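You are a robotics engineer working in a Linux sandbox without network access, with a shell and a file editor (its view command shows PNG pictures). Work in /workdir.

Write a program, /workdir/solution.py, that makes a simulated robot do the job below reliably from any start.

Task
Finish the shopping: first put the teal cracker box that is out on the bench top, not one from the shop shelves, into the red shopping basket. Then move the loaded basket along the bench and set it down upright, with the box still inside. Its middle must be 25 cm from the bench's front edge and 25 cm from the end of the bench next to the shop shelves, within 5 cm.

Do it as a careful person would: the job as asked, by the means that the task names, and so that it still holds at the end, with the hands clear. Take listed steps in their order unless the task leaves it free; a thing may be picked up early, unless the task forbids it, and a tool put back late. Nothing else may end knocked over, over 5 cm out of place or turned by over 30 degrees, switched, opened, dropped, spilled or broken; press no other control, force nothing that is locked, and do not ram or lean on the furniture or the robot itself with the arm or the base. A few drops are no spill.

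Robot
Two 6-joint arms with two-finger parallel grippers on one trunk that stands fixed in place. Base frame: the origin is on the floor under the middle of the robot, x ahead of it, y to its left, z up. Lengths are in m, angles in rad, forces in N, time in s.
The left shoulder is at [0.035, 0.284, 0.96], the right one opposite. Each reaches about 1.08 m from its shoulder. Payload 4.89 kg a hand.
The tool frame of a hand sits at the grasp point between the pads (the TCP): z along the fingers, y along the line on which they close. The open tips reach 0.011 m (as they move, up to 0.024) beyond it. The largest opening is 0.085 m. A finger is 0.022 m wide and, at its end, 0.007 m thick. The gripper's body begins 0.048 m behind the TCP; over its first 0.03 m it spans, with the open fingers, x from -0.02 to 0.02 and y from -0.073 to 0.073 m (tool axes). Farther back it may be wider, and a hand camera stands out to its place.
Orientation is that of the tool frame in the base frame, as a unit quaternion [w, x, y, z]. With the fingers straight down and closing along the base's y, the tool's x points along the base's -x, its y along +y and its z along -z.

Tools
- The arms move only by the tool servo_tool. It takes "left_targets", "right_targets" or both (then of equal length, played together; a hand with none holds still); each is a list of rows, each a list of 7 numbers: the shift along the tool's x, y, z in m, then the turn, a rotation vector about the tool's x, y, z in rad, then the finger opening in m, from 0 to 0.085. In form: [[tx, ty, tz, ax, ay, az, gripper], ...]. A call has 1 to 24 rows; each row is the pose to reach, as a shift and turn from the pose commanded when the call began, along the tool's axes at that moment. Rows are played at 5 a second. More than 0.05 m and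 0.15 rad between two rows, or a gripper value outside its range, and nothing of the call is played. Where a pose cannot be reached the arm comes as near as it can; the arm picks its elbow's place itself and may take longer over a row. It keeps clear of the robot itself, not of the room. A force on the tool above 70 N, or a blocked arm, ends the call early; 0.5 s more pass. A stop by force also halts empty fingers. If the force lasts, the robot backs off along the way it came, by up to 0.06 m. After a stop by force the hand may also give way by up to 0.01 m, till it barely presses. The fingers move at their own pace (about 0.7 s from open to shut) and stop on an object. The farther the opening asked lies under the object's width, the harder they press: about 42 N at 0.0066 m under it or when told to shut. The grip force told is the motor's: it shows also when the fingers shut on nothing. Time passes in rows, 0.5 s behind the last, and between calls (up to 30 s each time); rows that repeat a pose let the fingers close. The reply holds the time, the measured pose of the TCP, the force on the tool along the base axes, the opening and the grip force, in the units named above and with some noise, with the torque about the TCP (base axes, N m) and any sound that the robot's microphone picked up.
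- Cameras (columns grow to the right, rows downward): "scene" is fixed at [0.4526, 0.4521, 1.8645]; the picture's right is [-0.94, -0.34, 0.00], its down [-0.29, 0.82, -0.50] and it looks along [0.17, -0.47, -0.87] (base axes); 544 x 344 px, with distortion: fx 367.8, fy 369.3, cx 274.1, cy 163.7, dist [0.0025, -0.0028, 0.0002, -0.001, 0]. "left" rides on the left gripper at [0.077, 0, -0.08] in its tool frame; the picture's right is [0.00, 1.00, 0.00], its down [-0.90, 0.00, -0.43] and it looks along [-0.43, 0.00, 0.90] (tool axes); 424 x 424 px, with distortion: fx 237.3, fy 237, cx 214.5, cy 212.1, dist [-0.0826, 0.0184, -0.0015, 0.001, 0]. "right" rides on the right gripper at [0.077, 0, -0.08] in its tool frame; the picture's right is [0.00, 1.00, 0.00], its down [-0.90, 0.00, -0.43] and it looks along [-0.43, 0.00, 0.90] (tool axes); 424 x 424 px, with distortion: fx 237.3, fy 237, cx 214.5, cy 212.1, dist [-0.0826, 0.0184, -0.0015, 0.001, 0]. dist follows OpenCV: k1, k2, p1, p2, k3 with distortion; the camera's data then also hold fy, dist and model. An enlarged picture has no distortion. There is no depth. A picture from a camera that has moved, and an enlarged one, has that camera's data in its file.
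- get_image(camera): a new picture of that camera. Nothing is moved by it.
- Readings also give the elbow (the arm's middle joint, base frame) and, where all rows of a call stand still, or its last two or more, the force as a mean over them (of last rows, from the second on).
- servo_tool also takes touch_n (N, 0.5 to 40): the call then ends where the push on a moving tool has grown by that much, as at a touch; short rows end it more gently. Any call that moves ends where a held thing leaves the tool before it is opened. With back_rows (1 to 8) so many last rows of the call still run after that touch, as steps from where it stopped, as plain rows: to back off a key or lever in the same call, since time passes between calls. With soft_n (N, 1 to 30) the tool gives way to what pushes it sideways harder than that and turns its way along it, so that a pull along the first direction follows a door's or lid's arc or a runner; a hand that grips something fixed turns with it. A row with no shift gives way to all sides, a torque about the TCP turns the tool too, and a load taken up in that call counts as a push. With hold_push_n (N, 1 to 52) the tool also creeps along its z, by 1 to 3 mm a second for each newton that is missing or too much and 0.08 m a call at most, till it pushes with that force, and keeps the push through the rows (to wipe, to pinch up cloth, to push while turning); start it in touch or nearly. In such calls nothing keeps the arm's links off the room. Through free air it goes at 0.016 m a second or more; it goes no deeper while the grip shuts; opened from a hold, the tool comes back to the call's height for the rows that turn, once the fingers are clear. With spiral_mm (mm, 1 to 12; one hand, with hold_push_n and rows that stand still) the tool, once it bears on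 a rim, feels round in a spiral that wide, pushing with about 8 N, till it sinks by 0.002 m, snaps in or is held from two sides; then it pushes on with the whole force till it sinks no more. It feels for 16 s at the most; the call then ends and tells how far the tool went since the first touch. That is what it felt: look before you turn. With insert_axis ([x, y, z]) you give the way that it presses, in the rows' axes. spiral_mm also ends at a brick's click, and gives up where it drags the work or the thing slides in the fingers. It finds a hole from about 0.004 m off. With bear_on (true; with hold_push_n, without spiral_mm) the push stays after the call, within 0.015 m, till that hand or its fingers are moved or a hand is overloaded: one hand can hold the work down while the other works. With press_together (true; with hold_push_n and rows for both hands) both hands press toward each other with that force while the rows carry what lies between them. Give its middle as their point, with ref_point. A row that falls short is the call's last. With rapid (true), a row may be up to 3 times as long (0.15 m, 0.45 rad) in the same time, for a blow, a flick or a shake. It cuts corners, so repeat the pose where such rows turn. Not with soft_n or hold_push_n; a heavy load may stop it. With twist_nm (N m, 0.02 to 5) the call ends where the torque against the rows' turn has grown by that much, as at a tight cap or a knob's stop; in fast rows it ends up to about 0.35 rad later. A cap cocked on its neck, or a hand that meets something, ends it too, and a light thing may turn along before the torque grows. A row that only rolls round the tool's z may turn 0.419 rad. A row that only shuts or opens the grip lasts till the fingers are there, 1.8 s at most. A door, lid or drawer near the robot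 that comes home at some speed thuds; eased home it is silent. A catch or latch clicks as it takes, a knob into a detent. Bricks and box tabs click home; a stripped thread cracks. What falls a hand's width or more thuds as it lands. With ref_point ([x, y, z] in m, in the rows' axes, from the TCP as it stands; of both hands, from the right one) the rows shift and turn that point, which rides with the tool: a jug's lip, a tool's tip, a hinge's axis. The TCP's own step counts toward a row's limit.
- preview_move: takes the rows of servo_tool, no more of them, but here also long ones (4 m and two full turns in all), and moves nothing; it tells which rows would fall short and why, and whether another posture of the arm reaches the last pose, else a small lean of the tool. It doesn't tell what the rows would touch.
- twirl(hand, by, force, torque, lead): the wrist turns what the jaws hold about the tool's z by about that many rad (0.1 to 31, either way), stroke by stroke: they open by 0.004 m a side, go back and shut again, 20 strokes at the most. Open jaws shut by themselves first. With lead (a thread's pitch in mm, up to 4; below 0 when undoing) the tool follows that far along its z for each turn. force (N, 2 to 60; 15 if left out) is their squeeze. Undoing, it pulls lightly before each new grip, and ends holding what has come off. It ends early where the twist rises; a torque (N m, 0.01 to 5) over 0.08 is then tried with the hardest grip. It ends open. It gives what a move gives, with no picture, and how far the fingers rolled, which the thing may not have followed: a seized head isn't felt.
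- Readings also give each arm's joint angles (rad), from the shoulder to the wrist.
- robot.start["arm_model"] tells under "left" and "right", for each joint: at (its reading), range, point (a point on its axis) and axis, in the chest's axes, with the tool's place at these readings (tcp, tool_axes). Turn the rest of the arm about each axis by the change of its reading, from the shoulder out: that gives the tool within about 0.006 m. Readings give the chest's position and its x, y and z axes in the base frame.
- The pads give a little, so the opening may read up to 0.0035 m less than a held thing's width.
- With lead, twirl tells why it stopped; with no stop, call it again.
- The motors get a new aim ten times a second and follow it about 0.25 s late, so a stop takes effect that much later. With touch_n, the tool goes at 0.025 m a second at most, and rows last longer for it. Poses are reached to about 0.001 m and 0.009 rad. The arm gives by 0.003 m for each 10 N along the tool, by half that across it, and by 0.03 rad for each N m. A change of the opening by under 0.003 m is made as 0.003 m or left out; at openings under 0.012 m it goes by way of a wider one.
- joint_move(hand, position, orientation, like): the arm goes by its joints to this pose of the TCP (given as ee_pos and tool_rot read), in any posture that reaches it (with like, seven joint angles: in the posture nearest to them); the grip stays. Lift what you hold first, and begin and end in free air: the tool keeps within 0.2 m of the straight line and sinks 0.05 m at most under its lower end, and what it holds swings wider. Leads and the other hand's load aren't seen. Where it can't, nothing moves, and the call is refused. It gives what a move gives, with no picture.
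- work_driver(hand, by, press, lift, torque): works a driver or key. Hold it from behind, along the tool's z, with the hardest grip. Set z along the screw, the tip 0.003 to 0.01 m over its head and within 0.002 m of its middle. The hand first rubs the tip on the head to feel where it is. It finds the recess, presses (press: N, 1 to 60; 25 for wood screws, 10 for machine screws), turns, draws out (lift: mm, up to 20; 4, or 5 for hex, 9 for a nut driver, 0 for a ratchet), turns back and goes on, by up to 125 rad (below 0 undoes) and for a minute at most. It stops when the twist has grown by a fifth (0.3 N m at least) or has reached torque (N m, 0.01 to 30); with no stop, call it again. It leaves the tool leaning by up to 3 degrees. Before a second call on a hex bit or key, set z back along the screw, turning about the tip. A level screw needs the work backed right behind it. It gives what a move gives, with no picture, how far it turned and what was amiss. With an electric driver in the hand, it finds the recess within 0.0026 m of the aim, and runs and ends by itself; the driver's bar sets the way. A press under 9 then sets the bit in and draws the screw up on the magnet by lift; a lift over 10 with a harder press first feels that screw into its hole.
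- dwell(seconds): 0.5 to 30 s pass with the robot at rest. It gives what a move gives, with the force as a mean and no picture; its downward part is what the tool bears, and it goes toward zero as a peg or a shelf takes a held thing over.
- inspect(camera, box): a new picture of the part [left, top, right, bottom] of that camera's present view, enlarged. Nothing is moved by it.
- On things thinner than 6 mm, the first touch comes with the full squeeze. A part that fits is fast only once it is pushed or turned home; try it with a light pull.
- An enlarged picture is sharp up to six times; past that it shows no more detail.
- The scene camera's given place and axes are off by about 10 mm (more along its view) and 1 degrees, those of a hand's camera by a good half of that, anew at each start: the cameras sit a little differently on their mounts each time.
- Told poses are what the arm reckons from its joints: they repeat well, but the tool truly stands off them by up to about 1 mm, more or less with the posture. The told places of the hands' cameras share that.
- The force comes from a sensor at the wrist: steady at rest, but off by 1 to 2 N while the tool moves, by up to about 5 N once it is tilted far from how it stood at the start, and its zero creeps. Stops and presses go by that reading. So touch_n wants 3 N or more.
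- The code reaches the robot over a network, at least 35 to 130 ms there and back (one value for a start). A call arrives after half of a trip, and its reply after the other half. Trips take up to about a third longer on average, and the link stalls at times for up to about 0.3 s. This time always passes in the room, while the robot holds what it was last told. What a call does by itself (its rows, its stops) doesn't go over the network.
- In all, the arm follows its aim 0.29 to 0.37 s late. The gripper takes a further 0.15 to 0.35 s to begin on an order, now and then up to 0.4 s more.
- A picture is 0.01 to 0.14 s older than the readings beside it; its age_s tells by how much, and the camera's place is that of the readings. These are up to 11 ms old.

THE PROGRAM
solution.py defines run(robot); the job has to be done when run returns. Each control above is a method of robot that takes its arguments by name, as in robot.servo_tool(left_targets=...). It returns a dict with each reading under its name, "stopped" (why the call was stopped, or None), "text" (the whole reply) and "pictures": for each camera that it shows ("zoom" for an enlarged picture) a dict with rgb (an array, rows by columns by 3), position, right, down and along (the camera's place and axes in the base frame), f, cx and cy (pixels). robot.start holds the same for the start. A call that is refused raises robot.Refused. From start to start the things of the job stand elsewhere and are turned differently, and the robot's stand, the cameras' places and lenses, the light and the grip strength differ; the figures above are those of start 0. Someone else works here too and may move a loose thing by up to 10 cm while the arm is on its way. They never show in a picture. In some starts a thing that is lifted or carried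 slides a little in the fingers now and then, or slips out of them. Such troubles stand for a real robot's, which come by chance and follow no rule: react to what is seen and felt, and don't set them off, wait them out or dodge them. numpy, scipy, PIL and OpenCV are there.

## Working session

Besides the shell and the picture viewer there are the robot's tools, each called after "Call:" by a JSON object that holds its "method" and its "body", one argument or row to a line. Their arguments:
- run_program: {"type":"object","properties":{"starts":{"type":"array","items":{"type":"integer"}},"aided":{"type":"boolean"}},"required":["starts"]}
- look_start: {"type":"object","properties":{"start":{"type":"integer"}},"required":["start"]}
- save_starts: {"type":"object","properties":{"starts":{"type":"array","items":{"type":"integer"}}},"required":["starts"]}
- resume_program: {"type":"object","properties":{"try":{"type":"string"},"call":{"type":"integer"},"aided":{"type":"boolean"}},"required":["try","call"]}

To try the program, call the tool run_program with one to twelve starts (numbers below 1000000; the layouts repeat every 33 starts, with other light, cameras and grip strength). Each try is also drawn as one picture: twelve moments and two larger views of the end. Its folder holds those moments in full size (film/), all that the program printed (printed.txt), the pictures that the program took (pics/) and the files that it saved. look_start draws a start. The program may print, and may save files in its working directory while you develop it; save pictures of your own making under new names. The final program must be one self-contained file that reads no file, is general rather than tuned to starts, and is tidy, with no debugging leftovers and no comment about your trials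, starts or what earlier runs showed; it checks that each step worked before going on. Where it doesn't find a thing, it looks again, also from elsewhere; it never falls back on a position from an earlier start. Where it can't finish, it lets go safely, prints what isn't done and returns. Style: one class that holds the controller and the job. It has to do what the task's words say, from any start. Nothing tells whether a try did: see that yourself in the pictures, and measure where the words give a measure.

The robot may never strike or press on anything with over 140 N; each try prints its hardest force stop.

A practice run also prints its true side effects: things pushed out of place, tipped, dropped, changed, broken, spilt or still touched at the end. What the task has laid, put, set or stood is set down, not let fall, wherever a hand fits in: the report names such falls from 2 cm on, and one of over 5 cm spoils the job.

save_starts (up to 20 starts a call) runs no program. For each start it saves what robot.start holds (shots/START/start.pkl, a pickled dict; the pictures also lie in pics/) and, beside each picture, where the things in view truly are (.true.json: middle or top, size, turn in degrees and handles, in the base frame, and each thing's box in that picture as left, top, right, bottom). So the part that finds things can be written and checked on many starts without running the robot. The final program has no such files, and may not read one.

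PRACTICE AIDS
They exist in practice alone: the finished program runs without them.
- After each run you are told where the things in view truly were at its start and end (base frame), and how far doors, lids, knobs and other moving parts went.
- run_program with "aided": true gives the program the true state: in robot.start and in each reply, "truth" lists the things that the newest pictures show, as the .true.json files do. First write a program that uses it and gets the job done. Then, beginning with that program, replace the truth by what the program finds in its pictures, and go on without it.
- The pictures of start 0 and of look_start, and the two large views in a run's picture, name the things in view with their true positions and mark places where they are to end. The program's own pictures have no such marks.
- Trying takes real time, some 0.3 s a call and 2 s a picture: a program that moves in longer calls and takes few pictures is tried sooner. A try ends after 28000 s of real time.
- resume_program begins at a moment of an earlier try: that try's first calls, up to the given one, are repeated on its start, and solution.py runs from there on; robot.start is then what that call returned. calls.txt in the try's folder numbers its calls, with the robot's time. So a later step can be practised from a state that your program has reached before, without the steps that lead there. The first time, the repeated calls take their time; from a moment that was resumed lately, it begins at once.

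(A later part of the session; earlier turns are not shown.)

```bash
cd /workdir && cat dev/p2_ctrl.py
```

```text
class Shopper:
    """Controller of the two arms, and the job."""

    def __init__(self, robot):
        self.robot = robot
        self.reading = robot.start
        chest = np.array(robot.start["chest position"])
        self.limb = {hand: limb_from(robot.start["arm_model"][hand], chest) for hand in HANDS}
        self.aim = {hand: self.measured(hand) for hand in HANDS}
        self.opening = dict.fromkeys(HANDS, OPEN)
        self.mount = dict.fromkeys(HANDS, CAMERA)
        self.unloaded = {}              # for each hand that is at a grip, its upward force before it took hold
        self.release = OPEN             # the opening with which it came there
        self.variety = 0                # after setbacks, views and grips other than the best get their turn
        self.random = np.random.default_rng(0)
        self.corner = None
        self.basket = None
        self.box = None
        self.box_shape = BOXES[0]
        self.fallen = False             # the box has slipped, and has not been set down since

    # ------------------------------------------------------------ moving

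    def measured(self, hand):
        w, x, y, z = self.reading[hand + "_tool_rot"]
        return frame(self.reading[hand + "_ee_pos"], Rotation.from_quat([x, y, z, w]).as_rotvec())

    def play(self, paths, **options):
        """Run hands through their poses, one to a row, while the other keeps its aim. False if a call was stopped."""
        count = len(next(iter(paths.values())))
        paths = {hand: paths.get(hand, np.array([self.aim[hand]] * count)) for hand in HANDS}
        for first in range(0, count, 24):
            steps = {hand: offset_to(self.aim[hand], paths[hand][first:first + 24]) for hand in HANDS}
            rows = {hand + "_targets": [[*row, self.opening[hand]] for row in np.hstack(steps[hand]).tolist()]
                    for hand in HANDS}
            self.reading = self.robot.servo_tool(**rows, **options)
            self.aim = {hand: self.aim_after(hand, paths[hand][:first + 24][-1]) for hand in HANDS}
            if self.reading["stopped"]:
                return False
        return True

    def aim_after(self, hand, goal):
        """The commanded pose after a call: its goal, a place on the way there after a touch, or where the hand is."""
        if not self.reading["stopped"]:
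            return goal
        if "row's line" not in self.reading["stopped"]:
            return self.measured(hand)
        way, gone = ((pose - self.aim[hand])[:3, 3] for pose in (goal, self.measured(hand)))
        return frame(way * dot(gone, way) / (dot(way, way) + 1e-9)) @ self.aim[hand]

    def sweep(self, paths, step=0.045, **options):
        """Follow finely drawn paths together from where the hands are, starting and ending gently."""
        paths = {hand: np.concatenate([[self.aim[hand]], path]) for hand, path in paths.items()}
        paces = [np.maximum(np.linalg.norm(shift, axis=-1) / step, np.linalg.norm(turn, axis=-1) / (3 * step))
                 for shift, turn in (offset_to(path[:-1], path[1:]) for path in paths.values())]
        way = np.concatenate([[0], np.cumsum(np.max(paces, axis=0) + 1e-9)])
        at = np.interp(eased(int(1.5 * way[-1]) + 1) * way[-1], way, np.arange(len(way)))
        before = np.minimum(at.astype(int), len(way) - 2)
        share = (at - before)[:, None]
        rows = {}
        for hand, path in paths.items():
            shift, turn = offset_to(path[before], path[before + 1])
            rows[hand] = path[before] @ frame(shift * share, turn * share)
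        return self.play(rows, **options)

    def line(self, goals, step=0.03, **options):
        return self.sweep({hand: [goal] for hand, goal in goals.items()}, step, **options)

    def set_fingers(self, hands, opening):
        self.opening.update(dict.fromkeys(hands, opening))
        self.play({hand: np.array([self.aim[hand]] * 3) for hand in hands})

    def upward_forces(self, hands):
        self.reading = self.robot.dwell(seconds=0.6)
        return {hand: self.reading[hand + "_mean force"][2] for hand in hands}

    def route(self, goals):
        """Paths through free air to the goals, directly or by a detour; None if there are none."""
        now = {hand: joints_for(self.limb[hand], self.aim[hand])[0] for hand in HANDS}
        ends = {hand: joints_for(self.limb[hand], goals.get(hand, self.aim[hand]))[0] for hand in HANDS}
        for way in ("direct", "high", "parked"):
            arms = {}
            for hand in HANDS:
                middle = (now[hand] + ends[hand]) / 2
                if hand in goals and way == "high":
                    middle[1] -= 0.2
                if hand in goals and way == "parked":
                    middle[:5] = joints_for(self.limb[hand], PARKED[hand])[0][:5]
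                joints = np.concatenate([np.linspace(now[hand], middle, 30), np.linspace(middle, ends[hand], 30)])
                arms[hand] = arm_at(self.limb[hand], joints)
            gaps = [self.clearance(*arms[hand][1:]).min(axis=-1) for hand in goals]
            gaps += [arms[hand][0][:, 2, 3] - BENCH_Z - UPRIGHT[2] - 0.03 for hand in goals]
            gaps.append(gap_between(arms["left"][1:], arms["right"][1:]) - 0.015)
            if all(gap.min() > min(0.02, gap[0] - 0.003, gap[-1] - 0.003) for gap in gaps):
                return {hand: arms[hand][0] for hand in goals}
        return None

    def park(self):
        """Bring the empty hands out of the way, the one that is free to go first."""
        for hand in HANDS + HANDS:
            if hand not in self.unloaded and apart(self.aim[hand], PARKED[hand])[0] > 0.01:
                paths = self.route({hand: PARKED[hand]})
                if paths is not None:
                    self.sweep(paths)

    def travel(self, goals):
        """Bring empty hands to the goals; if the arms are in each other's way, they are parked first."""
        for _ in range(3):
            for hand in goals:
                shift, turn = apart(self.aim[hand], self.measured(hand))
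                if shift > 0.005 or turn > 0.015:
                    self.aim[hand] = self.measured(hand)
            paths = self.route(goals)
            if paths is None:
                self.park()
            elif not self.sweep(paths):
                raise Trouble("an arm met something on its way")
            elif all(apart(self.measured(hand), goal)[0] < 0.005 for hand, goal in goals.items()):
                return
        raise Trouble("an arm did not get to its place")

    # ------------------------------------------------------------ holding

    def reach_for(self, grips):
        """Feel the way from the standoffs to the grips."""
        self.unloaded, self.release = self.upward_forces(grips), min(self.opening.values())
        self.line(grips, touch_n=7)
        if any(apart(self.aim[hand], grip)[0] > 0.006 for hand, grip in grips.items()):
            raise Trouble("a hand met something on the way to its grip")

    def holds(self, hand):
        """Whether something keeps the fingers from closing as far as they were told."""
        return self.reading[hand + "_gripper_width"] > max(self.opening[hand] + 0.001, 0.006)

    def bring(self, paths, step, **options):
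        """Move what the hands hold."""
        arrived = self.sweep(paths, step, **options)
        if not all(self.holds(hand) for hand in paths):
            raise Trouble("the load slipped out of the fingers")
        if not arrived:
            raise Trouble("the load met something on its way")

    def set_down(self):
        """Lower the hands that hold something until it stands and they no longer bear its weight."""
        touched = False
        for _ in range(14):
            forces = self.upward_forces(self.unloaded)
            bearing = [hand for hand in forces if self.holds(hand) and forces[hand] < self.unloaded[hand] - 2]
            if not bearing:
                return
            if touched:
                self.line({hand: raised(self.aim[hand], -0.003) for hand in bearing})
            else:
                touched = not self.line({hand: raised(self.aim[hand], -0.05) for hand in bearing}, 0.006, touch_n=4)

    def let_go(self):
        """Set down whatever is held, open the fingers and draw the hands back."""
        hands = list(self.unloaded)
        if hands:
            self.set_down()
            self.set_fingers(hands, self.release)
            self.unloaded = {}
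            self.line({hand: standoff(self.aim[hand]) for hand in hands})
        self.opening = dict.fromkeys(HANDS, OPEN)

    # ------------------------------------------------------------ planning

    def furniture_gaps(self, points):
        """Gaps from points to the furniture; until the bench is found, to all that lies below the basket's height."""
        if self.corner is None:
            return points[..., 2] - BENCH_Z - HANDLE_TOP + np.maximum(0.35 - points[..., 0], 0) * 3
        places = (points - self.corner)[..., None, :]
        return np.maximum(FURNITURE[:, 0] - places, places - FURNITURE[:, 1]).max(axis=-1).min(axis=-1)

    def clearance(self, middles, radii, basket=None):
        """Gaps from each of an arm's balls to the furniture and the basket."""
        gaps = self.furniture_gaps(middles)
        basket = self.basket if basket is None else basket
        if basket is not None:
            inside = placed(np.linalg.inv(basket), middles)
            above = np.maximum(inside[..., 2] - HANDLE_TOP + 0.006, 0)
            gaps = np.minimum(gaps, np.hypot(wall_distance(inside), above) - 0.006)
        return gaps - radii

    def strain(self, hand, paths, held_basket=None):
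        """How near paths (..., poses, 4, 4) come to the arm's limits and to things; inf beyond. Also the arm's balls."""
        joints, spare = joints_for(self.limb[hand], paths)
        _, middles, radii = arm_at(self.limb[hand], joints)
        gaps = self.clearance(middles, radii, held_basket)
        gaps[..., -FINGER_BALLS:] += 0.008 if held_basket is None else np.inf
        gap = gaps.min(axis=-1)
        cost = (15 * np.maximum(0.06 - spare, 0) + 15 * np.maximum(0.025 - gap, 0)
                + np.maximum(np.abs(joints[..., 4]) - 0.7, 0) + np.maximum(np.abs(joints[..., 5]) - 2.7, 0))
        cost = np.where((spare > 0.008) & (gap > 0.004), cost, np.inf).max(axis=-1)
        wraps = np.any(np.abs(np.diff(joints[..., 5], axis=-1)) > np.pi, axis=-1)
        return np.where(wraps, np.inf, cost + self.variety * self.random.random(cost.shape)), (middles, radii)

    def balls(self, hand, poses):
        """The balls of an arm at all these poses, as one set."""
        _, middles, radii = arm_at(self.limb[hand], joints_for(self.limb[hand], np.reshape(poses, (-1, 4, 4)))[0])
        return middles.reshape(-1, 3), np.tile(radii, len(middles))

    def view_pose(self, hand, target, distance, avoid, elsewhere=False):
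        """A pose from which the hand's camera looks down on target, clear of the other hand's poses `avoid`."""
        tilt, side, roll = grid(np.radians([8, 20, 32, 44]), np.radians(np.arange(0, 360, 30)),
                                np.radians(np.arange(0, 360, 30)))
        ray = np.stack([np.sin(tilt) * np.cos(side), np.sin(tilt) * np.sin(side), -np.cos(tilt)], axis=-1)
        eyes = aimed(target - distance * ray, ray, np.stack([np.cos(roll), np.sin(roll), 0 * roll], axis=-1))
        poses = eyes @ frame(turn=-0.24 * AHEAD) @ np.linalg.inv(CAMERA)
        cost, (middles, radii) = self.strain(hand, poses[:, None])
        gap = gap_between((middles[:, 0], radii), self.balls(OTHER[hand], avoid))
        moves = joints_for(self.limb[hand], poses)[0] - joints_for(self.limb[hand], self.aim[hand])[0]
        cost = cost + 1.5 * tilt**2 + 0.08 * np.abs(moves).sum(axis=-1) + 5 * np.maximum(0.12 - gap, 0)
        cost[(gap < 0.04) | (poses[:, 2, 3] < BENCH_Z + HANDLE_TOP + 0.06)] = np.inf
        if elsewhere:
            cost[np.linalg.norm(eyes[:, :3, 3] - (self.aim[hand] @ CAMERA)[:3, 3], axis=-1) < 0.14] = np.inf
        return poses[np.argmin(cost)] if np.isfinite(cost.min()) else None

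    def beside_basket(self, poses, gap):
        """Poses of the box, pushed away from the basket's middle until they keep that gap to its rim."""
        away = unit((poses - self.basket)[..., :3, 3] * [1, 1, 0])
        for _ in range(4):
            sides = placed(np.linalg.inv(self.basket) @ poses, GIRTH * self.box_shape.size)
            poses = frame(away * np.maximum(gap - rim_distance(sides).min(axis=-1, keepdims=True), 0)) @ poses
        return poses

    def plan_approaches(self, turns):
        """Ways of the box, low over the bench, to several places beside the basket for each turn; and their costs."""
        start = raised(self.box, BOX_LIFT)
        bearings, bends = grid(np.radians(np.arange(-150, -59, 15)), [1, 2.5])
        x, y = self.basket[:2, 3:] + 0.2 * np.array([np.cos(bearings), np.sin(bearings)])
        ends = self.beside_basket(level(x, y, start[2, 3], yaw_of(start) + turns[:, None]), RIM_GAP)
        shifts, shares = (ends - start)[..., 3:], np.linspace(0, 1, 9)
        late = shares**bends[:, None]           # a bent way goes along the bench first, and inward and round later
        ways = self.beside_basket(level(start[0, 3] + shifts[..., 0, :] * late, start[1, 3] + shifts[..., 1, :] * shares,
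                                        start[2, 3], yaw_of(start) + turns[:, None, None] * late), 0.025)
        gaps = self.furniture_gaps(placed(ways, GIRTH * self.box_shape.size)).min(axis=-1)
        from_edge = ways[..., 0, 3] - self.corner[0]
        length = np.linalg.norm(np.diff(ways[..., :3, 3], axis=-2), axis=-1).sum(axis=-1)
        risk = 100 * np.maximum(0.025 - gaps.min(axis=-1), 0) + 6 * np.maximum(0.17 - from_edge, 0)[..., 4::4].sum(axis=-1)
        return ways, risk + 0.5 * length + 0.06 * np.abs(turns[:, None])

    def box_grips(self, hand):
        """Grips across the box's top, leaning as the reach asks, each with its cost."""
        top = UP * (self.box_shape.size[2] / 2 + BASKET_FLOOR * self.in_basket(self.box))
        for lean, side in product(np.radians([0, 15, 25, 35, 45, -15]), (1, -1)):
            grip = pinch(top, -UP, side * AHEAD, lean, 0.028)
            way = np.linspace(standoff(self.box @ grip), self.box @ grip, 5)
            yield grip, self.strain(hand, way)[0] + 1.2 * lean**2

    def spots_in_basket(self, hand, grip, turns, room, height):
        """For each turn of the held box, poses within `room` of the basket's middle; and their costs."""
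        size = self.box_shape.size
        yaws = yaw_of(self.box) + turns - yaw_of(self.basket)
        extent = np.stack([np.abs(np.cos(yaws)), np.abs(np.sin(yaws))], axis=-1)
        play = room - (extent * size[0] + extent[:, ::-1] * size[1]) / 2
        xy = play[:, None] * np.stack(grid(*[[0, -0.5, 0.5, -1, 1]] * 2), axis=-1)
        poses = self.basket @ level(xy[..., 0], xy[..., 1], height + size[2] / 2, yaws[:, None])
        costs = self.strain(hand, (poses @ grip)[:, :, None])[0] + 4 * np.linalg.norm(xy, axis=-1)
        return poses, np.where(play.min(axis=-1, keepdims=True) > 0, costs, np.inf)

    def plan_loading(self):
        """The right hand's grip on the box, the box's way to the basket, and its way over the rim; or None."""
        turns = np.radians(np.arange(-150, 151, 15))
        approaches, approach_costs = self.plan_approaches(turns)
        tops = raised(approaches[:, :, -1], HANDLE_TOP + RIM_GAP - BOX_LIFT)
        least, best = np.inf, None
        for grip, cost in self.box_grips("right"):
            if cost >= least:
                continue
            ends = []
            for room, height in ((RIM - 0.055, HANDLE_TOP + RIM_GAP), (FOOT - 0.03, BASKET_FLOOR)):
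                poses, costs = self.spots_in_basket("right", grip, turns, room, height)
                ends.append(poses[np.arange(len(turns)), np.argmin(costs, axis=1)])
                cost = cost + costs.min(axis=1, keepdims=True)
            crossings = np.linspace(tops, ends[0][:, None], 3, axis=2)
            ways = np.concatenate([np.broadcast_to(self.box, tops.shape)[:, :, None], approaches, crossings], axis=2)
            costs = (cost + approach_costs + self.strain("right", ways @ grip)[0]
                     + np.linalg.norm((ends[0][:, None] - tops)[..., :3, 3], axis=-1))
            turn, place = np.unravel_index(np.argmin(costs), costs.shape)
            if costs[turn, place] < least:
                crossing = np.array([*crossings[turn, place], raised(ends[1][turn], LOW_LIFT)])
                least, best = costs[turn, place], (grip, approaches[turn, place], crossing)
        return best

    def plan_restanding(self):
        """A hand, its grip on the box in the basket, and the box's way to the basket's middle; or None."""
        if self.box_shape.size == FLAT:
            return None
        turns = np.radians([0, 15, -15, 30, -30, 45, -45])
        least, best = np.inf, None
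        for hand in HANDS:
            for grip, cost in self.box_grips(hand):
                poses, costs = self.spots_in_basket(hand, grip, turns, FOOT - 0.015, 0)
                costs = costs + cost + 0.3 * np.abs(turns[:, None])
                if costs.min() < least:
                    end = poses[np.unravel_index(np.argmin(costs), costs.shape)]
                    least, best = costs.min(), (hand, grip, raised(np.array([self.box, end]), LOW_LIFT))
        return best

    def carry_path(self, goal, turn, shares):
        """Poses of the basket from where it stands to the goal; it turns only once it is out in the open."""
        start = self.basket[:3, 3]
        return level(start[0] + (goal[0] - start[0]) * np.minimum(2 * shares, 1),
                     start[1] + (goal[1] - start[1]) * shares, BENCH_Z,
                     yaw_of(self.basket) + turn * np.clip(1.5 * shares - 0.5, 0, 1))

    def rim_grips(self):
        """Spots on the rim that are clear of the box, grips for each (in the basket's frame), and their costs."""
        spots, outward = [], []
        for way in (AHEAD, LEFT, -AHEAD, -LEFT):
            along = np.cross(UP, way)
            half = RIM_MIDDLE @ np.abs(along[:2]) - RIM_CORNER - 0.008
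            for share in np.linspace(-1, 1, 2 * int(half / 0.015) + 1):
                spots.append(way * np.append(RIM_MIDDLE, 0) + along * half * share + UP * BASKET_HEIGHT)
                outward.append(way)
        in_box = placed(np.linalg.inv(self.box) @ self.basket, np.array(spots))
        clear = np.linalg.norm(np.maximum(np.abs(in_box) - np.divide(self.box_shape.size, 2), 0), axis=-1) > 0.05
        spots, outward = np.array(spots)[clear, None], np.array(outward)[clear, None]
        sides, leans = grid([1, -1], np.radians([0, 15, 25, 35, 42, 50, -15, -25]))
        down = -np.cos(WALL_LEAN) * UP - np.sin(WALL_LEAN) * outward
        grips = pinch(spots, down, np.cross(UP, outward) * sides[:, None], leans, 0.031)
        return spots[:, 0], grips, np.where(leans < 0, 1.3, 0.8) * leans**2

    def plan_carry(self, goal):
        """Two grips on the rim with the load's middle between them, and how far the basket turns on its way."""
        spots, grips, lean_costs = self.rim_grips()
        balance = BOX_SHARE * (np.linalg.inv(self.basket) @ self.box)[:3, 3] * self.in_basket(self.box)
        rays = (spots - balance) * [1, 1, 0]
        spans = np.linalg.norm(rays[:, None] - rays, axis=-1)
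        askew = np.abs(np.cross(rays[:, None], rays)[..., 2]) / np.maximum(spans, 1e-6)
        pair_costs = np.where((spans > 0.25) & (askew < 0.03), 1500 * askew**2, np.inf)
        backs = frame(np.outer([-HOVER, 0, 0, 0, 0, 0, -HOVER], UP))
        least, best = np.inf, None
        for turn in np.radians([0, 15, -15, 30, -30, 45, -45, 65, -65, 90, -90]):
            if 0.7 * abs(turn) > least:
                break
            baskets = self.carry_path(goal, turn, np.array([0, 0, 0.25, 0.5, 0.75, 1, 1]))
            baskets[1:-1, 2, 3] += LOW_LIFT
            costs, chosen, arms = {}, {}, {}
            for hand in HANDS:
                cost, (middles, radii) = self.strain(hand, baskets @ grips[:, :, None] @ backs, baskets)
                pick = np.arange(len(spots)), np.argmin(cost + lean_costs, axis=1)
                costs[hand], chosen[hand], arms[hand] = (cost + lean_costs)[pick], grips[pick], middles[pick]
            pairs = pair_costs + costs["left"][:, None] + costs["right"] + 0.7 * abs(turn)
            for left, right in np.argwhere(pairs < least):
                gap = gap_between((arms["left"][left], radii), (arms["right"][right], radii)).min()
                cost = pairs[left, right] + 10 * max(0.08 - gap, 0)
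                if gap > 0.03 and cost < least:
                    least, best = cost, ({"left": chosen["left"][left], "right": chosen["right"][right]}, turn)
        if best is None:
            raise Trouble("the hands cannot carry the basket from where it stands")
        return best
```

```bash
cd /workdir && cat dev/p1_see.py
```

```text
# ---------------------------------------------------------------- seeing

def undistorted(picture):
    matrix = np.array([[picture["f"], 0, picture["cx"]], [0, picture["fy"], picture["cy"]], [0, 0, 1]])
    return cv2.undistort(picture["rgb"], matrix, np.array(picture["dist"])), matrix


def pixels(eye, matrix, points):
    """Where points appear in the picture of a camera with the pose `eye`."""
    seen = (points - eye[..., None, :3, 3]) @ eye[..., :3, :3]
    return (seen[..., :2] / np.maximum(seen[..., 2:], NEAREST)) @ matrix[:2, :2] + matrix[:2, 2]


def sampled(image, at):
    return map_coordinates(image, [at[..., 1], at[..., 0]], order=1, mode="nearest")


def camera_mount(pictures, opening):
    """The hand camera's pose in the tool frame, from where the edges of the open fingers appear."""
    images = [undistorted(picture) for picture in pictures]
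    matrix = images[0][1]
    light = cv2.GaussianBlur(np.max([rgb.max(axis=2) for rgb, _ in images], axis=0).astype(np.float32), (0, 0), 0.8)
    light = np.log(np.minimum(light, 125) + 15)
    edge, way = [], []
    for side in (1, -1):
        inner, outer = side * opening / 2, side * (opening / 2 + 0.007)
        chain = np.array([[0.011, outer, 0.002], [0.011, outer, 0.011], [0.011, inner, 0.011],
                          [-0.011, inner, 0.011], [-0.011, inner, -0.02]])
        for a, b, count in zip(chain, chain[1:], (3, 4, 8, 12)):
            edge += [a + (b - a) * t for t in (np.arange(count) + 0.5) / count]
            way += [side * (b - a)] * count
    edge = np.array(edge)
    along = pixels(CAMERA, matrix, edge + 0.01 * np.array(way)) - pixels(CAMERA, matrix, edge)
    outward = unit(along[:, ::-1] * [-1, 1])
    mount = CAMERA
    for span, count, reach in ((0.024, 25, 3.5), (0.003, 13, 1.5), (0.0006, 7, 1.2)):
        mounts = frame(np.stack(grid(*[np.linspace(-span, span, count)] * 3), axis=-1)) @ mount
        at = pixels(mounts, matrix, edge)
        contrast = sampled(light, at + reach * outward) - sampled(light, at - reach * outward)
        mount = mounts[np.argmax(contrast.sum(axis=-1))]
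    return mount


def outline(view, points):
    """Mask of the convex outline of points, as far as it lies before the camera."""
    mask = np.zeros(view.free.shape, np.uint8)
    depth = (points - view.eye[:3, 3]) @ view.eye[:3, 2] - NEAREST
    front = depth > 0
    if not front.any():
        return mask
    if not front.all():
        shares = depth[front, None] / (depth[front, None] - depth[~front])
        cuts = points[front, None] + shares[..., None] * (points[~front] - points[front, None])
        points = np.vstack([points[front], *cuts])
    corners = np.int32(np.rint(16 * pixels(view.eye, view.matrix, points)))
    return cv2.fillConvexPoly(mask, cv2.convexHull(corners), 1, cv2.LINE_8, 4)


def view_from(picture, mount, blockers):
    """A picture without distortion or colour cast. `blockers` are sets of points round what hides the scene."""
    rgb, matrix = undistorted(picture)
    eye = frame(picture["position"])
    eye[:3, :3] = np.column_stack([picture["right"], picture["down"], picture["along"]])
    view = View(rgb.astype(np.float32), eye @ np.linalg.inv(CAMERA) @ mount, matrix, np.ones(rgb.shape[:2], bool))
    for points in blockers:
        view.free[outline(view, points) > 0] = False
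    bright, dim = view.rgb.max(axis=2), view.rgb.min(axis=2)
    grey = view.rgb[(dim > 0.72 * bright) & (dim > 70) & (bright < 250)]
    if len(grey) > 1000:
        view.rgb[:] /= np.median(grey / grey.mean(axis=1, keepdims=True), axis=0)
    return view


def finger_parts(opening):
    """Corners of blocks that cover the fingers and the palm, in the tool frame."""
    pad = opening / 2
    blocks = [((-0.013, 0.013), (pad - 0.002, pad + 0.014), (-0.025, 0.013 + 0.16 * (OPEN - opening))),
              ((-0.022, 0.022), (pad / 2 + 0.012, pad / 2 + 0.055), (-0.06, -0.024 + 0.16 * (OPEN - opening))),
              ((-0.03, 0.02), (0, 0.04), (-0.06, -0.045))]
    return [np.array(list(product(*block))) * [1, side, 1] for block in blocks for side in (1, -1)]


def coloured(view, colour):
    """From 0 to 1, how much each pixel has the colour."""
    rgb = cv2.GaussianBlur(view.rgb, (0, 0), 0.7)
    hue, _, value = cv2.split(cv2.cvtColor(rgb, cv2.COLOR_RGB2HSV))
    chroma = (value - rgb.min(axis=2)) / (value + 20)
    off_hue = np.abs((hue - colour.hue + 180) % 360 - 180)
    return np.clip((colour.hue_range - off_hue) / 6, 0, 1) * np.clip(2 * chroma / colour.chroma - 1.5, 0, 1) * view.free


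def overlap(first, second, colour):
    """From 0 to 1, how well two views agree on where the colour is."""
    masks = np.array([coloured(first, colour), coloured(second, colour)])
    return masks.min(axis=0).sum() / (masks.max(axis=0).sum() + 1)


def fit(views, shape, guesses):
    """The level pose, near one of the guesses, whose outline best covers the shape's colour; and its score."""
    evidence = [np.float32((coloured(view, shape.colour) - shape.colour.doubt) * view.free) for view in views]

    def moved(pose, change):
        return frame([change[0], change[1], 0]) @ pose @ frame(turn=UP * change[2] * 2 / shape.size[0])

    def loss(change, start, parts):
        pose = moved(start, change)
        return -sum(weight * cv2.sumElems(cv2.copyTo(image, outline(view, placed(pose, points))))[0]
                    for view, image in zip(views, evidence) for weight, points in parts)

    def improved(starts, step, parts):
        options = dict(initial_simplex=step * np.eye(4, 3, -1), xatol=abs(step) / 20, fatol=np.inf, maxfev=120)
        found = [minimize(loss, np.zeros(3), (start, parts), "Nelder-Mead", options=options) for start in starts]
        best = np.argmin([result.fun for result in found])
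        return moved(starts[best], found[best].x), -found[best].fun

    rough = improved(guesses, 0.03, shape.parts[:1])[0]
    again = improved([rough], -0.02, shape.parts[:1])[0]
    pose = improved([guesses[0], rough, again], 0.01, shape.parts)[0]
    return improved([pose], -0.005, shape.parts)


def guesses_from(views, shape, bench_end):
    """Poses on the bench that put the shape on the largest patches of its colour."""
    middle = BENCH_Z + shape.size[2] / 2
    spots = []
    for view in views:
        mask = cv2.morphologyEx(np.uint8(coloured(view, shape.colour) > 0.5), cv2.MORPH_CLOSE, np.ones((7, 7)))
        _, _, stats, centres = cv2.connectedComponentsWithStats(mask)
        for area, centre in zip(stats[1:, cv2.CC_STAT_AREA], centres[1:]):
            ray = view.eye[:3, :3] @ np.linalg.solve(view.matrix, [*centre, 1])
            x, y, _ = view.eye[:3, 3] + ray * (middle - view.eye[2, 3]) / min(ray[2], -0.1)
            if area > 150 and y < bench_end:
                spots.append((area, x, y))
    return [level(x, y, shape.height, yaw) for _, x, y in sorted(spots, reverse=True)[:2]
            for yaw in np.radians([0, 45, 90, 135])]


def agreement(views, shape, pose):
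    """Shares of the shape's outline that are in view and that have its colour, and of that colour close outside."""
    whole, seen, inside, around, outside = np.full(5, 1e-6)
    for view in views:
        colour, points = coloured(view, shape.colour), placed(pose, shape.parts[0][1])
        mask = outline(view, points)
        wider = cv2.dilate(mask, np.ones((21, 21))) > cv2.dilate(mask, np.ones((9, 9)))
        whole += cv2.contourArea(cv2.convexHull(np.float32(pixels(view.eye, view.matrix, points))))
        seen += np.sum(mask * view.free)
        inside += np.sum(mask * colour)
        around += np.sum(wider * view.free)
        outside += np.sum(wider * colour)
    return seen / whole, inside / (seen + 100), outside / (around + 100)


def sight(views, shapes, last=None, bench_end=np.inf):
    """The shape and pose that explain the views best, or None.

    Near ties go to the first shape, and of two equal turns to the one nearer the last pose.
    """
    found = []
    for shape in shapes:
        guesses = [] if last is None else [level(*last[:2, 3], shape.height, yaw_of(last))]
        guesses += guesses_from(views, shape, bench_end)
        if guesses:
            pose, score = fit(views, shape, guesses)
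            found.append((score * (1.1 if shape is shapes[0] else 1), shape, pose))
    if not found:
        return None
    score, shape, pose = max(found, key=lambda result: result[0])
    if last is not None and dot(pose[:3, 0], last[:3, 0]) < 0:
        pose = pose @ frame(turn=np.pi * UP)
    return Sighting(shape, pose, *agreement(views, shape, pose)) if score > 100 else None


def certain(sighting, seen):
    """Whether a sighting fits its pictures well, with at least that share of the thing in view."""
    return sighting is not None and sighting.seen > seen and sighting.match > 0.42 and sighting.spill < 0.08


def in_place(views, shape, pose, slack):
    """Whether close views show the shape's colour at this pose, and its main patch stays within the outline."""
    points = shape.parts[0][1]
    wider = placed(pose, points + slack * np.sign(points) * [1, 1, 0])
    for view in views:
        _, labels = cv2.connectedComponents(np.uint8(coloured(view, shape.colour) > 0.5))
        areas = np.bincount(labels.ravel(), minlength=2)[1:]
        if np.sum(outline(view, wider)[labels == 1 + np.argmax(areas)]) <= 0.95 * areas.max():
            return False
    return agreement(views, shape, pose)[1] > 0.25


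def bench_corner(view, beyond):
    """The bench's front corner past y = `beyond`: two sharp edges round a plain patch. Also how clear it is."""
    cell, run = 0.003, 80
    x, y = np.meshgrid(np.arange(0.15, 1.0, cell), np.arange(1.1, beyond - run * cell, -cell), indexing="ij")
    at = np.float32(pixels(view.eye, view.matrix, np.stack([x, y, 0 * x + BENCH_Z], axis=-1)))
    clear = cv2.erode(np.uint8(view.free & (coloured(view, RED) < 0.1)), np.ones((11, 11)))
    clear = cv2.erode(cv2.remap(clear, at, None, cv2.INTER_NEAREST), np.ones((7, 7)))[..., None]
    red, green, blue = cv2.split(np.log(cv2.remap(view.rgb, at, None, cv2.INTER_LINEAR) + 20))
    tones = np.dstack([green, 3 * (red - blue)])
    edges, inside = [], 0.002
    for axis in (0, 1):
        slopes = np.clip(gaussian_filter1d(gaussian_filter1d(tones, 1.2, axis, order=1), 2, 1 - axis), -0.03, 0.03)
        slopes = uniform_filter1d(slopes * clear, run, 1 - axis, origin=-run // 2)
        edge = np.linalg.norm(slopes, axis=-1) - np.linalg.norm(gaussian_filter1d(slopes, 4, axis), axis=-1)
        edges.append(np.maximum(edge, 0))
        inside += np.roll(maximum_filter1d(edges[-1], 50, axis, origin=-25), -4, axis)
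    clarity = np.sqrt(edges[0] * edges[1]) / inside * uniform_filter(np.float32(clear[..., 0]), 50, origin=-25)
    clarity[y < beyond] = 0
    best = np.unravel_index(np.argmax(clarity), clarity.shape)
    return np.array([x[best], y[best]]), clarity[best]
```

```bash
cd /workdir && cat build.sh dev/devtail.py slips.py trel.py calls.py; ls runs | tail -15; python slips.py 27
```

```text
#!/bin/bash
cd /workdir
cat dev/p0_head.py dev/p1_see.py dev/p2_ctrl.py dev/p3_job.py > clean.py
cp clean.py solution.py
if [ "$1" = dev ]; then shift; cat "$@" dev/devtail.py </dev/null >> solution.py; fi
python3 -c "import solution" && wc -l solution.py


# ---- development only: records what the program saw and did
def run(robot):
    import pickle, functools, time
    out = open('say.txt', 'w'); T = {}; log = []; calls = []; last = {}
    class Proxy:
        start = robot.start; Refused = robot.Refused
        def __getattr__(self, name):
            def call(**k):
                r = getattr(robot, name)(**k)
                for t in r.get('truth', []): T[t['name']] = t
                last['t'] = r.get('time', last.get('t'))
                calls.append(dict(name=name, args=k, aim=dict(S.aim), truth=dict(T), by=[f.name for f in __import__('traceback').extract_stack()[-6:-1]], reading={k: v for k, v in r.items() if k not in ('pictures', 'truth', 'arm_model')}))
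                if name == 'get_image': last['pic'] = r['pictures'][k['camera']]
                elif r.get('stopped') or r.get('heard'): print('   stop', (r['stopped'] or '')[:90], r.get('heard'), file=out)
                return r
            return call
    S = Shopper(Proxy())
    def tr(n):
        t = T.get(n); return None if t is None else (t['centre'], t['yaw'], t.get('tilt'))
    def fmt(p): return None if p is None else (p[:3, 3].round(3).tolist(), round(float(np.degrees(yaw_of(p)))))
    def wrap(name):
        f = getattr(S, name)
        def g(*a, **k):
            try: return f(*a, **k)
            finally:
                r = S.reading
                if name == 'look':
                    log.append(dict(hand=a[0], pic=last['pic'], truth=dict(T), aim=dict(S.aim), past=k.get('past_box'), box=S.box, basket=S.basket, size=S.box_shape.size, mount=S.mount[a[0]], tag=__import__('sys')._getframe(1).f_code.co_name, reading={k: v for k, v in r.items() if k not in ('pictures', 'truth', 'arm_model')}))
                else:
                    print(f"{last.get('t', 0):6.1f} {name:13s}", *[f"{h[0]}:Fz{r[h+'_force'][2]} w{r[h+'_gripper_width']} g{r[h+'_grasp_force']}" for h in S.unloaded], 'box', fmt(S.box), S.box_shape.size[2], tr('butter cracker box') or '', 'bas', fmt(S.basket), tr('shopping basket') or '', file=out, flush=True)
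        setattr(S, name, g)
    for name in 'look survey find_things grip_box bring set_down let_go look_again confirm reach_for park'.split(): wrap(name)
    global sight
    plain = sight
    def sight(*a, **k):
        s = plain(*a, **k)
        print('   sight', len(log) - 1, None if s is None else (s.shape.size[2], fmt(s.pose), round(float(s.seen), 2), round(float(s.match), 2), round(float(s.spill), 2)), file=out); return s
    global overlap
    plain_overlap = overlap
    def overlap(*a):
        S.overlap = plain_overlap(*a); print('   overlap %.2f' % S.overlap, file=out); return S.overlap
    if 'HOOK' in globals(): HOOK(S, T)
    try: S.run()
    finally:
        print('corner', S.corner, file=out); out.close()
        pickle.dump(dict(log=log, calls=calls, start=dict(robot.start), corner=S.corner), open('log.pkl', 'wb'))
from dl import *
for r,s in runs(*map(int,sys.argv[1:])):
    L=load(r,s)
    if 'calls' not in L: continue
    C=L['calls']
    for i,c in enumerate(C):
        rd=c['reading']
        if rd.get('stopped') and 'left the tool' in rd['stopped']:
            M=lambda rd:frame(rd['right_ee_pos'],Rotation.from_quat(np.roll(rd['right_tool_rot'],-1)).as_rotvec())
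            j=max(k for k in range(i) if 'set_fingers' in C[k]['by'])
            g=M(C[j]['reading']); m=M(rd); T0=C[j]['truth'].get(BX); T1=C[min(i+4,len(C)-1)]['truth'].get(BX)
            if not T0: print(r,s,'slip'); continue
            z=m[:3,2]
            b=tpose(T0); rel=(np.linalg.inv(b)@g)[:3,3]*1e3
            print(r,s,f"call {i+1} lean {np.degrees(np.arccos(-z[2])):.0f} toward {np.degrees(np.arctan2(z[1],z[0])):.0f} tcp in box {rel.round(0)} t {rd['time']-C[j]['reading']['time']:.1f} moved {(m-g)[:3,3].round(2)} end-hand {(np.array(T1['centre'])-m[:3,3])[:2].round(2)} z {T1['centre'][2]} tilt {T1.get('tilt')} g {C[j]['reading']['right_grasp_force']}")
from dl import *
for s in map(int,sys.argv[2:]):
    L=load(int(sys.argv[1]),s); print('==',s); last=None
    for i,c in enumerate(L['calls']):
        T=c['truth']
        if BX not in T or BS not in T: continue
        b=np.array(T[BX]['centre']); k=level(*T[BS]['centre'][:2],.86,np.radians(T[BS]['yaw']))
        rel=(np.linalg.inv(k)@np.append(b,1))[:3]
        if last is None or np.abs(b-last).max()>0.002:
            print(i+1,c['reading'].get('time'),[n for n in c['by'] if n not in ('g','play','sweep','line','call')][-1],b,rel.round(3),T[BX]['tilt'],T[BX]['yaw']); last=b
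from dl import *
L=load(int(sys.argv[1]),int(sys.argv[2])); a,b=int(sys.argv[3]),int(sys.argv[4]); C=L['calls']
for i in range(a,min(b,len(C))):
    c=C[i]; r=c['reading']
    if c['name']=='get_image': continue
    aim=C[i+1]['aim'] if i+1<len(C) else c['aim']
    o=f"{i+1:3d} {r['time']:6.1f} {[n for n in c['by'] if n not in ('g','play','sweep','line','call')][-1][:9]:9s}"
    for h in HANDS:
        w,x,y,z=r[h+'_tool_rot']; M=frame(r[h+'_ee_pos'],Rotation.from_quat([x,y,z,w]).as_rotvec()); d=apart(M,aim[h])
        F=r.get(h+'_mean force',r[h+'_force'])
        o+=f" {h[0]}{'*' if h+'_targets' in c['args'] else ' '}z{M[2,3]:.4f} e{d[0]*1e3:4.1f} {d[1]:.3f} F{F[0]:5.1f}{F[1]:5.1f}{F[2]:5.1f} w{r[h+'_gripper_width']*1e3:4.1f}"
    T=c['truth']
    print(o,'bx',T[BX]['centre'][2],T[BX].get('tilt'),'bs',T[BS]['centre'][2],T[BS].get('tilt'),(r.get('stopped') or '')[8:30]) if BX in T else print(o,(r.get('stopped') or '')[8:60])
026_start3
026_start6
026_start7
027_start2015
027_start2018
027_start2021
027_start2022
027_start2023
027_start2024
027_start2029
027_start2032
027_start2034
027_start2036
027_start2039
027_start2044
27 2021 call 57 lean 43 toward 12 tcp in box [-132.  -71.  111.] t 2.4 moved [ 0.   -0.    0.03] end-hand [0.01 0.17] z 0.985 tilt 8 g 41.6
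27 2022 call 32 lean 45 toward 65 tcp in box [ -0.   0. 100.] t 4.5 moved [0.07 0.14 0.05] end-hand [-0.02 -0.04] z 0.966 tilt 0 g 18.7
27 2022 call 62 lean 45 toward 68 tcp in box [ -0.   1. 101.] t 2.5 moved [0.03 0.05 0.05] end-hand [-0.03 -0.05] z 0.966 tilt 0 g 18.5
27 2023 call 31 lean 35 toward 58 tcp in box [ 0.  0. 95.] t 3.8 moved [0.15 0.06 0.05] end-hand [-0.05 -0.02] z 0.966 tilt 0 g 22.8
27 2024 call 31 lean 15 toward -14 tcp in box [ 2. -1. 85.] t 4.5 moved [0.   0.09 0.05] end-hand [-0.   -0.02] z 0.966 tilt 0 g 22.9
27 2024 call 88 lean 25 toward 161 tcp in box [ 1. -1. 90.] t 2.9 moved [ 0.   -0.    0.05] end-hand [-0.  0.] z 0.966 tilt 0 g 23.2
27 2024 call 114 lean 15 toward 48 tcp in box [ 3. -1. 85.] t 5.3 moved [-0.01 -0.01  0.05] end-hand [0.01 0.01] z 0.966 tilt 0 g 22.8
27 2034 call 31 lean 15 toward 17 tcp in box [-2.  0. 85.] t 7.7 moved [0.19 0.25 0.05] end-hand [-0.02 -0.03] z 0.966 tilt 0 g 18.4
27 2039 call 29 lean 35 toward 85 tcp in box [-1.  0. 95.] t 6.3 moved [0.13 0.09 0.05] end-hand [-0.01  0.02] z 0.966 tilt 0 g 17.9
```

```bash
cd /workdir && cat runs/027_start2021/printed.txt; python trel.py 27 2021; grep -v sight runs/027_start2021/say.txt | cut -c1-220
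```

```text
Setback: the load slipped out of the fingers.
Done: the box is in the basket, which stands 2.0 cm from its mark.
== 2021
1 2.9 travel [ 0.85  -0.283  0.966] [-0.04   0.35   0.106] 0 90.0
31 63.2 bring [ 0.796 -0.189  1.009] [0.009 0.253 0.149] 1 59.0
34 69.2 bring [0.796 0.069 0.995] [-0.004 -0.005  0.135] 2 59.0
36 72.7 set_down [0.796 0.069 0.972] [-0.004 -0.005  0.112] 2 59.0
40 78.5 set_fingers [0.798 0.071 0.97 ] [-0.006 -0.007  0.11 ] 0 59.0
57 114.4 bring [0.797 0.088 0.986] [-0.006 -0.007  0.126] 9 59.0
63 121.2 set_down [0.797 0.087 0.984] [-0.006 -0.008  0.124] 8 59.0
67 127.3 set_fingers [0.797 0.104 0.982] [-0.006 -0.007  0.122] 6 59.0
68 129.1 let_go [0.841 0.086 0.982] [-0.048  0.057  0.122] 30 34.0
69 134.6 travel [0.841 0.094 0.982] [-0.048  0.059  0.122] 26 35.0
71 143.1 travel [0.787 0.212 0.892] [0.    0.    0.032] 90 1.0
83 167.1 set_fingers [0.788 0.215 0.893] [-0.001  0.     0.033] 90 1.0
84 169.3 bring [0.788 0.233 0.917] [-0.001 -0.008  0.057] 85 1.0
85 172.4 bring [0.757 0.415 0.915] [-0.001 -0.009  0.055] 84 1.0
87 175.5 set_down [0.756 0.416 0.904] [-0.    -0.009  0.044] 84 1.0
89 177.6 set_down [0.756 0.414 0.903] [-0.    -0.009  0.043] 84 1.0
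91 179.7 set_down [0.756 0.412 0.902] [-0.    -0.008  0.042] 85 1.0
93 183.8 set_fingers [0.756 0.41  0.892] [-0.001  0.     0.032] 90 1.0
   6.9 survey        box ([0.852, -0.277, 0.966], 87) 0.212 ([0.85, -0.283, 0.966], 90.0, 0) bas ([0.795, 0.062, 0.86], 3) ([0.792, 0.064, 0.975], -177.0, 0)
  38.0 find_things   box ([0.848, -0.284, 0.966], 89) 0.212 ([0.85, -0.283, 0.966], 90.0, 0) bas ([0.795, 0.067, 0.86], 3) ([0.792, 0.064, 0.975], -177.0, 0)
  48.4 look_again    box ([0.848, -0.284, 0.966], 89) 0.212 ([0.85, -0.283, 0.966], 90.0, 0) bas ([0.795, 0.067, 0.86], 3) ([0.792, 0.064, 0.975], -177.0, 0)
  55.2 reach_for     r:Fz0.5 w0.0852 g0.0 box ([0.851, -0.283, 0.966], 89) 0.212 ([0.85, -0.283, 0.966], 90.0, 0) bas ([0.795, 0.067, 0.86], 3) ([0.792, 0.064, 0.975], -177.0, 0)
  55.2 confirm       r:Fz0.5 w0.0852 g0.0 box ([0.851, -0.283, 0.966], 89) 0.212 ([0.85, -0.283, 0.966], 90.0, 0) bas ([0.795, 0.067, 0.86], 3) ([0.792, 0.064, 0.975], -177.0, 0)
  59.5 grip_box      r:Fz2.4 w0.0504 g24.1 box ([0.851, -0.283, 0.966], 89) 0.212 ([0.85, -0.283, 0.966], 89.0, 0) bas ([0.795, 0.067, 0.86], 3) ([0.792, 0.064, 0.975], -177.0, 0)
  59.5 look_again    r:Fz2.4 w0.0504 g24.1 box ([0.851, -0.283, 0.966], 89) 0.212 ([0.85, -0.283, 0.966], 89.0, 0) bas ([0.795, 0.067, 0.86], 3) ([0.792, 0.064, 0.975], -177.0, 0)
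  63.2 bring         r:Fz-3.6 w0.0501 g23.9 box ([0.851, -0.283, 0.966], 89) 0.212 ([0.796, -0.189, 1.009], 59.0, 1) bas ([0.795, 0.067, 0.86], 3) ([0.792, 0.064, 0.975], -177.0, 0)
  63.2 look_again    r:Fz-3.6 w0.0501 g23.9 box ([0.795, -0.19, 1.016], 59) 0.212 ([0.796, -0.189, 1.009], 59.0, 1) bas ([0.795, 0.067, 0.86], 3) ([0.792, 0.064, 0.975], -177.0, 0)
   overlap 0.84
  69.2 bring         r:Fz-3.8 w0.0501 g23.4 box ([0.795, -0.19, 1.016], 59) 0.212 ([0.796, 0.069, 0.995], 59.0, 2) bas ([0.795, 0.067, 0.86], 3) ([0.792, 0.064, 0.975], -177.0, 0)
   stop stopped in row 8 (right hand): the force on the tool changed by as much as was asked; the  None
  76.0 set_down      r:Fz2.9 w0.0501 g24.5 box ([0.795, 0.067, 1.005], 59) 0.212 ([0.796, 0.069, 0.972], 59.0, 2) bas ([0.795, 0.067, 0.86], 3) ([0.792, 0.064, 0.975], -177.0, 0)
  80.3 let_go        box ([0.795, 0.067, 1.005], 59) 0.212 ([0.798, 0.071, 0.97], 59.0, 0) bas ([0.795, 0.067, 0.86], 3) ([0.792, 0.064, 0.975], -177.0, 0)
  90.4 find_things   box ([0.805, 0.069, 0.966], -121) 0.212 ([0.798, 0.071, 0.97], 59.0, 0) bas ([0.799, 0.064, 0.86], 3) ([0.792, 0.064, 0.975], -177.0, 0)
 103.5 confirm       box ([0.805, 0.069, 0.966], -121) 0.212 ([0.798, 0.071, 0.97], 59.0, 0) bas ([0.799, 0.064, 0.86], 3) ([0.792, 0.064, 0.975], -177.0, 0)
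 109.4 reach_for     l:Fz0.1 w0.0585 g0.1 r:Fz1.2 w0.0579 g0.0 box ([0.805, 0.069, 0.966], -121) 0.212 ([0.798, 0.071, 0.97], 59.0, 0) bas ([0.799, 0.064, 0.86], 3) ([0.792, 0.064, 0.975], -177.0, 0)
 109.4 confirm       l:Fz0.1 w0.0585 g0.1 r:Fz1.2 w0.0579 g0.0 box ([0.805, 0.069, 0.966], -121) 0.212 ([0.798, 0.071, 0.97], 59.0, 0) bas ([0.799, 0.064, 0.86], 3) ([0.792, 0.064, 0.975], -177.0, 0)
   stop stopped in row 7 (right hand): the held thing left the tool; the commanded pose is now the None
 114.4 bring         l:Fz-8.2 w0.0171 g36.3 r:Fz0.7 w0.0 g33.3 box ([0.805, 0.069, 0.966], -121) 0.212 ([0.797, 0.088, 0.986], 59.0, 9) bas ([0.799, 0.064, 0.86], 3) ([0.791, 0.081, 0.99], -177.0, 9)
   stop stopped in row 4 (left hand): the force on the tool changed by as much as was asked; the c None
 124.6 set_down      l:Fz-1.3 w0.0171 g35.9 r:Fz1.1 w0.0 g33.9 box ([0.805, 0.069, 0.966], -121) 0.212 ([0.797, 0.086, 0.983], 59.0, 7) bas ([0.799, 0.066, 0.86], 3) ([0.792, 0.079, 0.987], -177.0, 7)
 129.1 let_go        box ([0.805, 0.069, 0.966], -121) 0.212 ([0.841, 0.086, 0.982], 34.0, 30) bas ([0.799, 0.066, 0.86], 3) ([0.789, 0.14, 1.008], -176.0, 22)
 145.5 find_things   box ([0.797, 0.214, 0.888], 92) 0.055 ([0.787, 0.212, 0.892], 1.0, 90) bas ([0.794, 0.214, 0.86], 3) ([0.787, 0.212, 0.975], -177.0, 0)
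 157.9 confirm       box ([0.797, 0.214, 0.888], 92) 0.055 ([0.787, 0.212, 0.892], 1.0, 90) bas ([0.794, 0.214, 0.86], 3) ([0.787, 0.212, 0.975], -177.0, 0)
 163.8 reach_for     l:Fz-0.1 w0.0579 g0.1 r:Fz1.2 w0.0579 g0.2 box ([0.797, 0.214, 0.888], 92) 0.055 ([0.787, 0.212, 0.892], 1.0, 90) bas ([0.794, 0.214, 0.86], 3) ([0.787, 0.212, 0.975], -177.0, 0)
 163.8 confirm       l:Fz-0.1 w0.0579 g0.1 r:Fz1.2 w0.0579 g0.2 box ([0.797, 0.214, 0.888], 92) 0.055 ([0.787, 0.212, 0.892], 1.0, 90) bas ([0.794, 0.214, 0.86], 3) ([0.787, 0.212, 0.975], -177.0, 0)
 169.3 bring         l:Fz-9.5 w0.0165 g36.6 r:Fz-1.5 w0.0159 g41.9 box ([0.797, 0.214, 0.888], 92) 0.055 ([0.788, 0.233, 0.917], 1.0, 85) bas ([0.794, 0.214, 0.86], 3) ([0.787, 0.225, 0.999], -177.0, 5)
 172.4 bring         l:Fz-8.8 w0.0168 g36.7 r:Fz-2.4 w0.0153 g42.0 box ([0.797, 0.214, 0.888], 92) 0.055 ([0.757, 0.415, 0.915], 1.0, 84) bas ([0.794, 0.214, 0.86], 3) ([0.756, 0.406, 0.997], -177.0, 6)
   stop stopped in row 6 (left hand): the force on the tool changed by as much as was asked; the c None
 180.9 set_down      l:Fz-1.6 w0.0165 g36.7 r:Fz1.4 w0.0153 g41.8 box ([0.797, 0.214, 0.888], 92) 0.055 ([0.756, 0.412, 0.902], 1.0, 85) bas ([0.763, 0.393, 0.86], 3) ([0.756, 0.404, 0.985], -178.0, 5)
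 185.5 let_go        box ([0.797, 0.214, 0.888], 92) 0.055 ([0.756, 0.409, 0.892], 1.0, 90) bas ([0.763, 0.393, 0.86], 3) ([0.755, 0.409, 0.975], -178.0, 0)
 203.2 find_things   box ([0.741, 0.458, 0.966], 76) 0.212 ([0.756, 0.409, 0.892], 1.0, 90) bas ([0.761, 0.412, 0.86], 2) ([0.755, 0.409, 0.975], -178.0, 0)
 213.6 park          box ([0.741, 0.458, 0.966], 76) 0.212 ([0.756, 0.409, 0.892], 1.0, 90) bas ([0.761, 0.412, 0.86], 2) ([0.755, 0.409, 0.975], -178.0, 0)
corner [0.513  0.6425 0.86  ]
```

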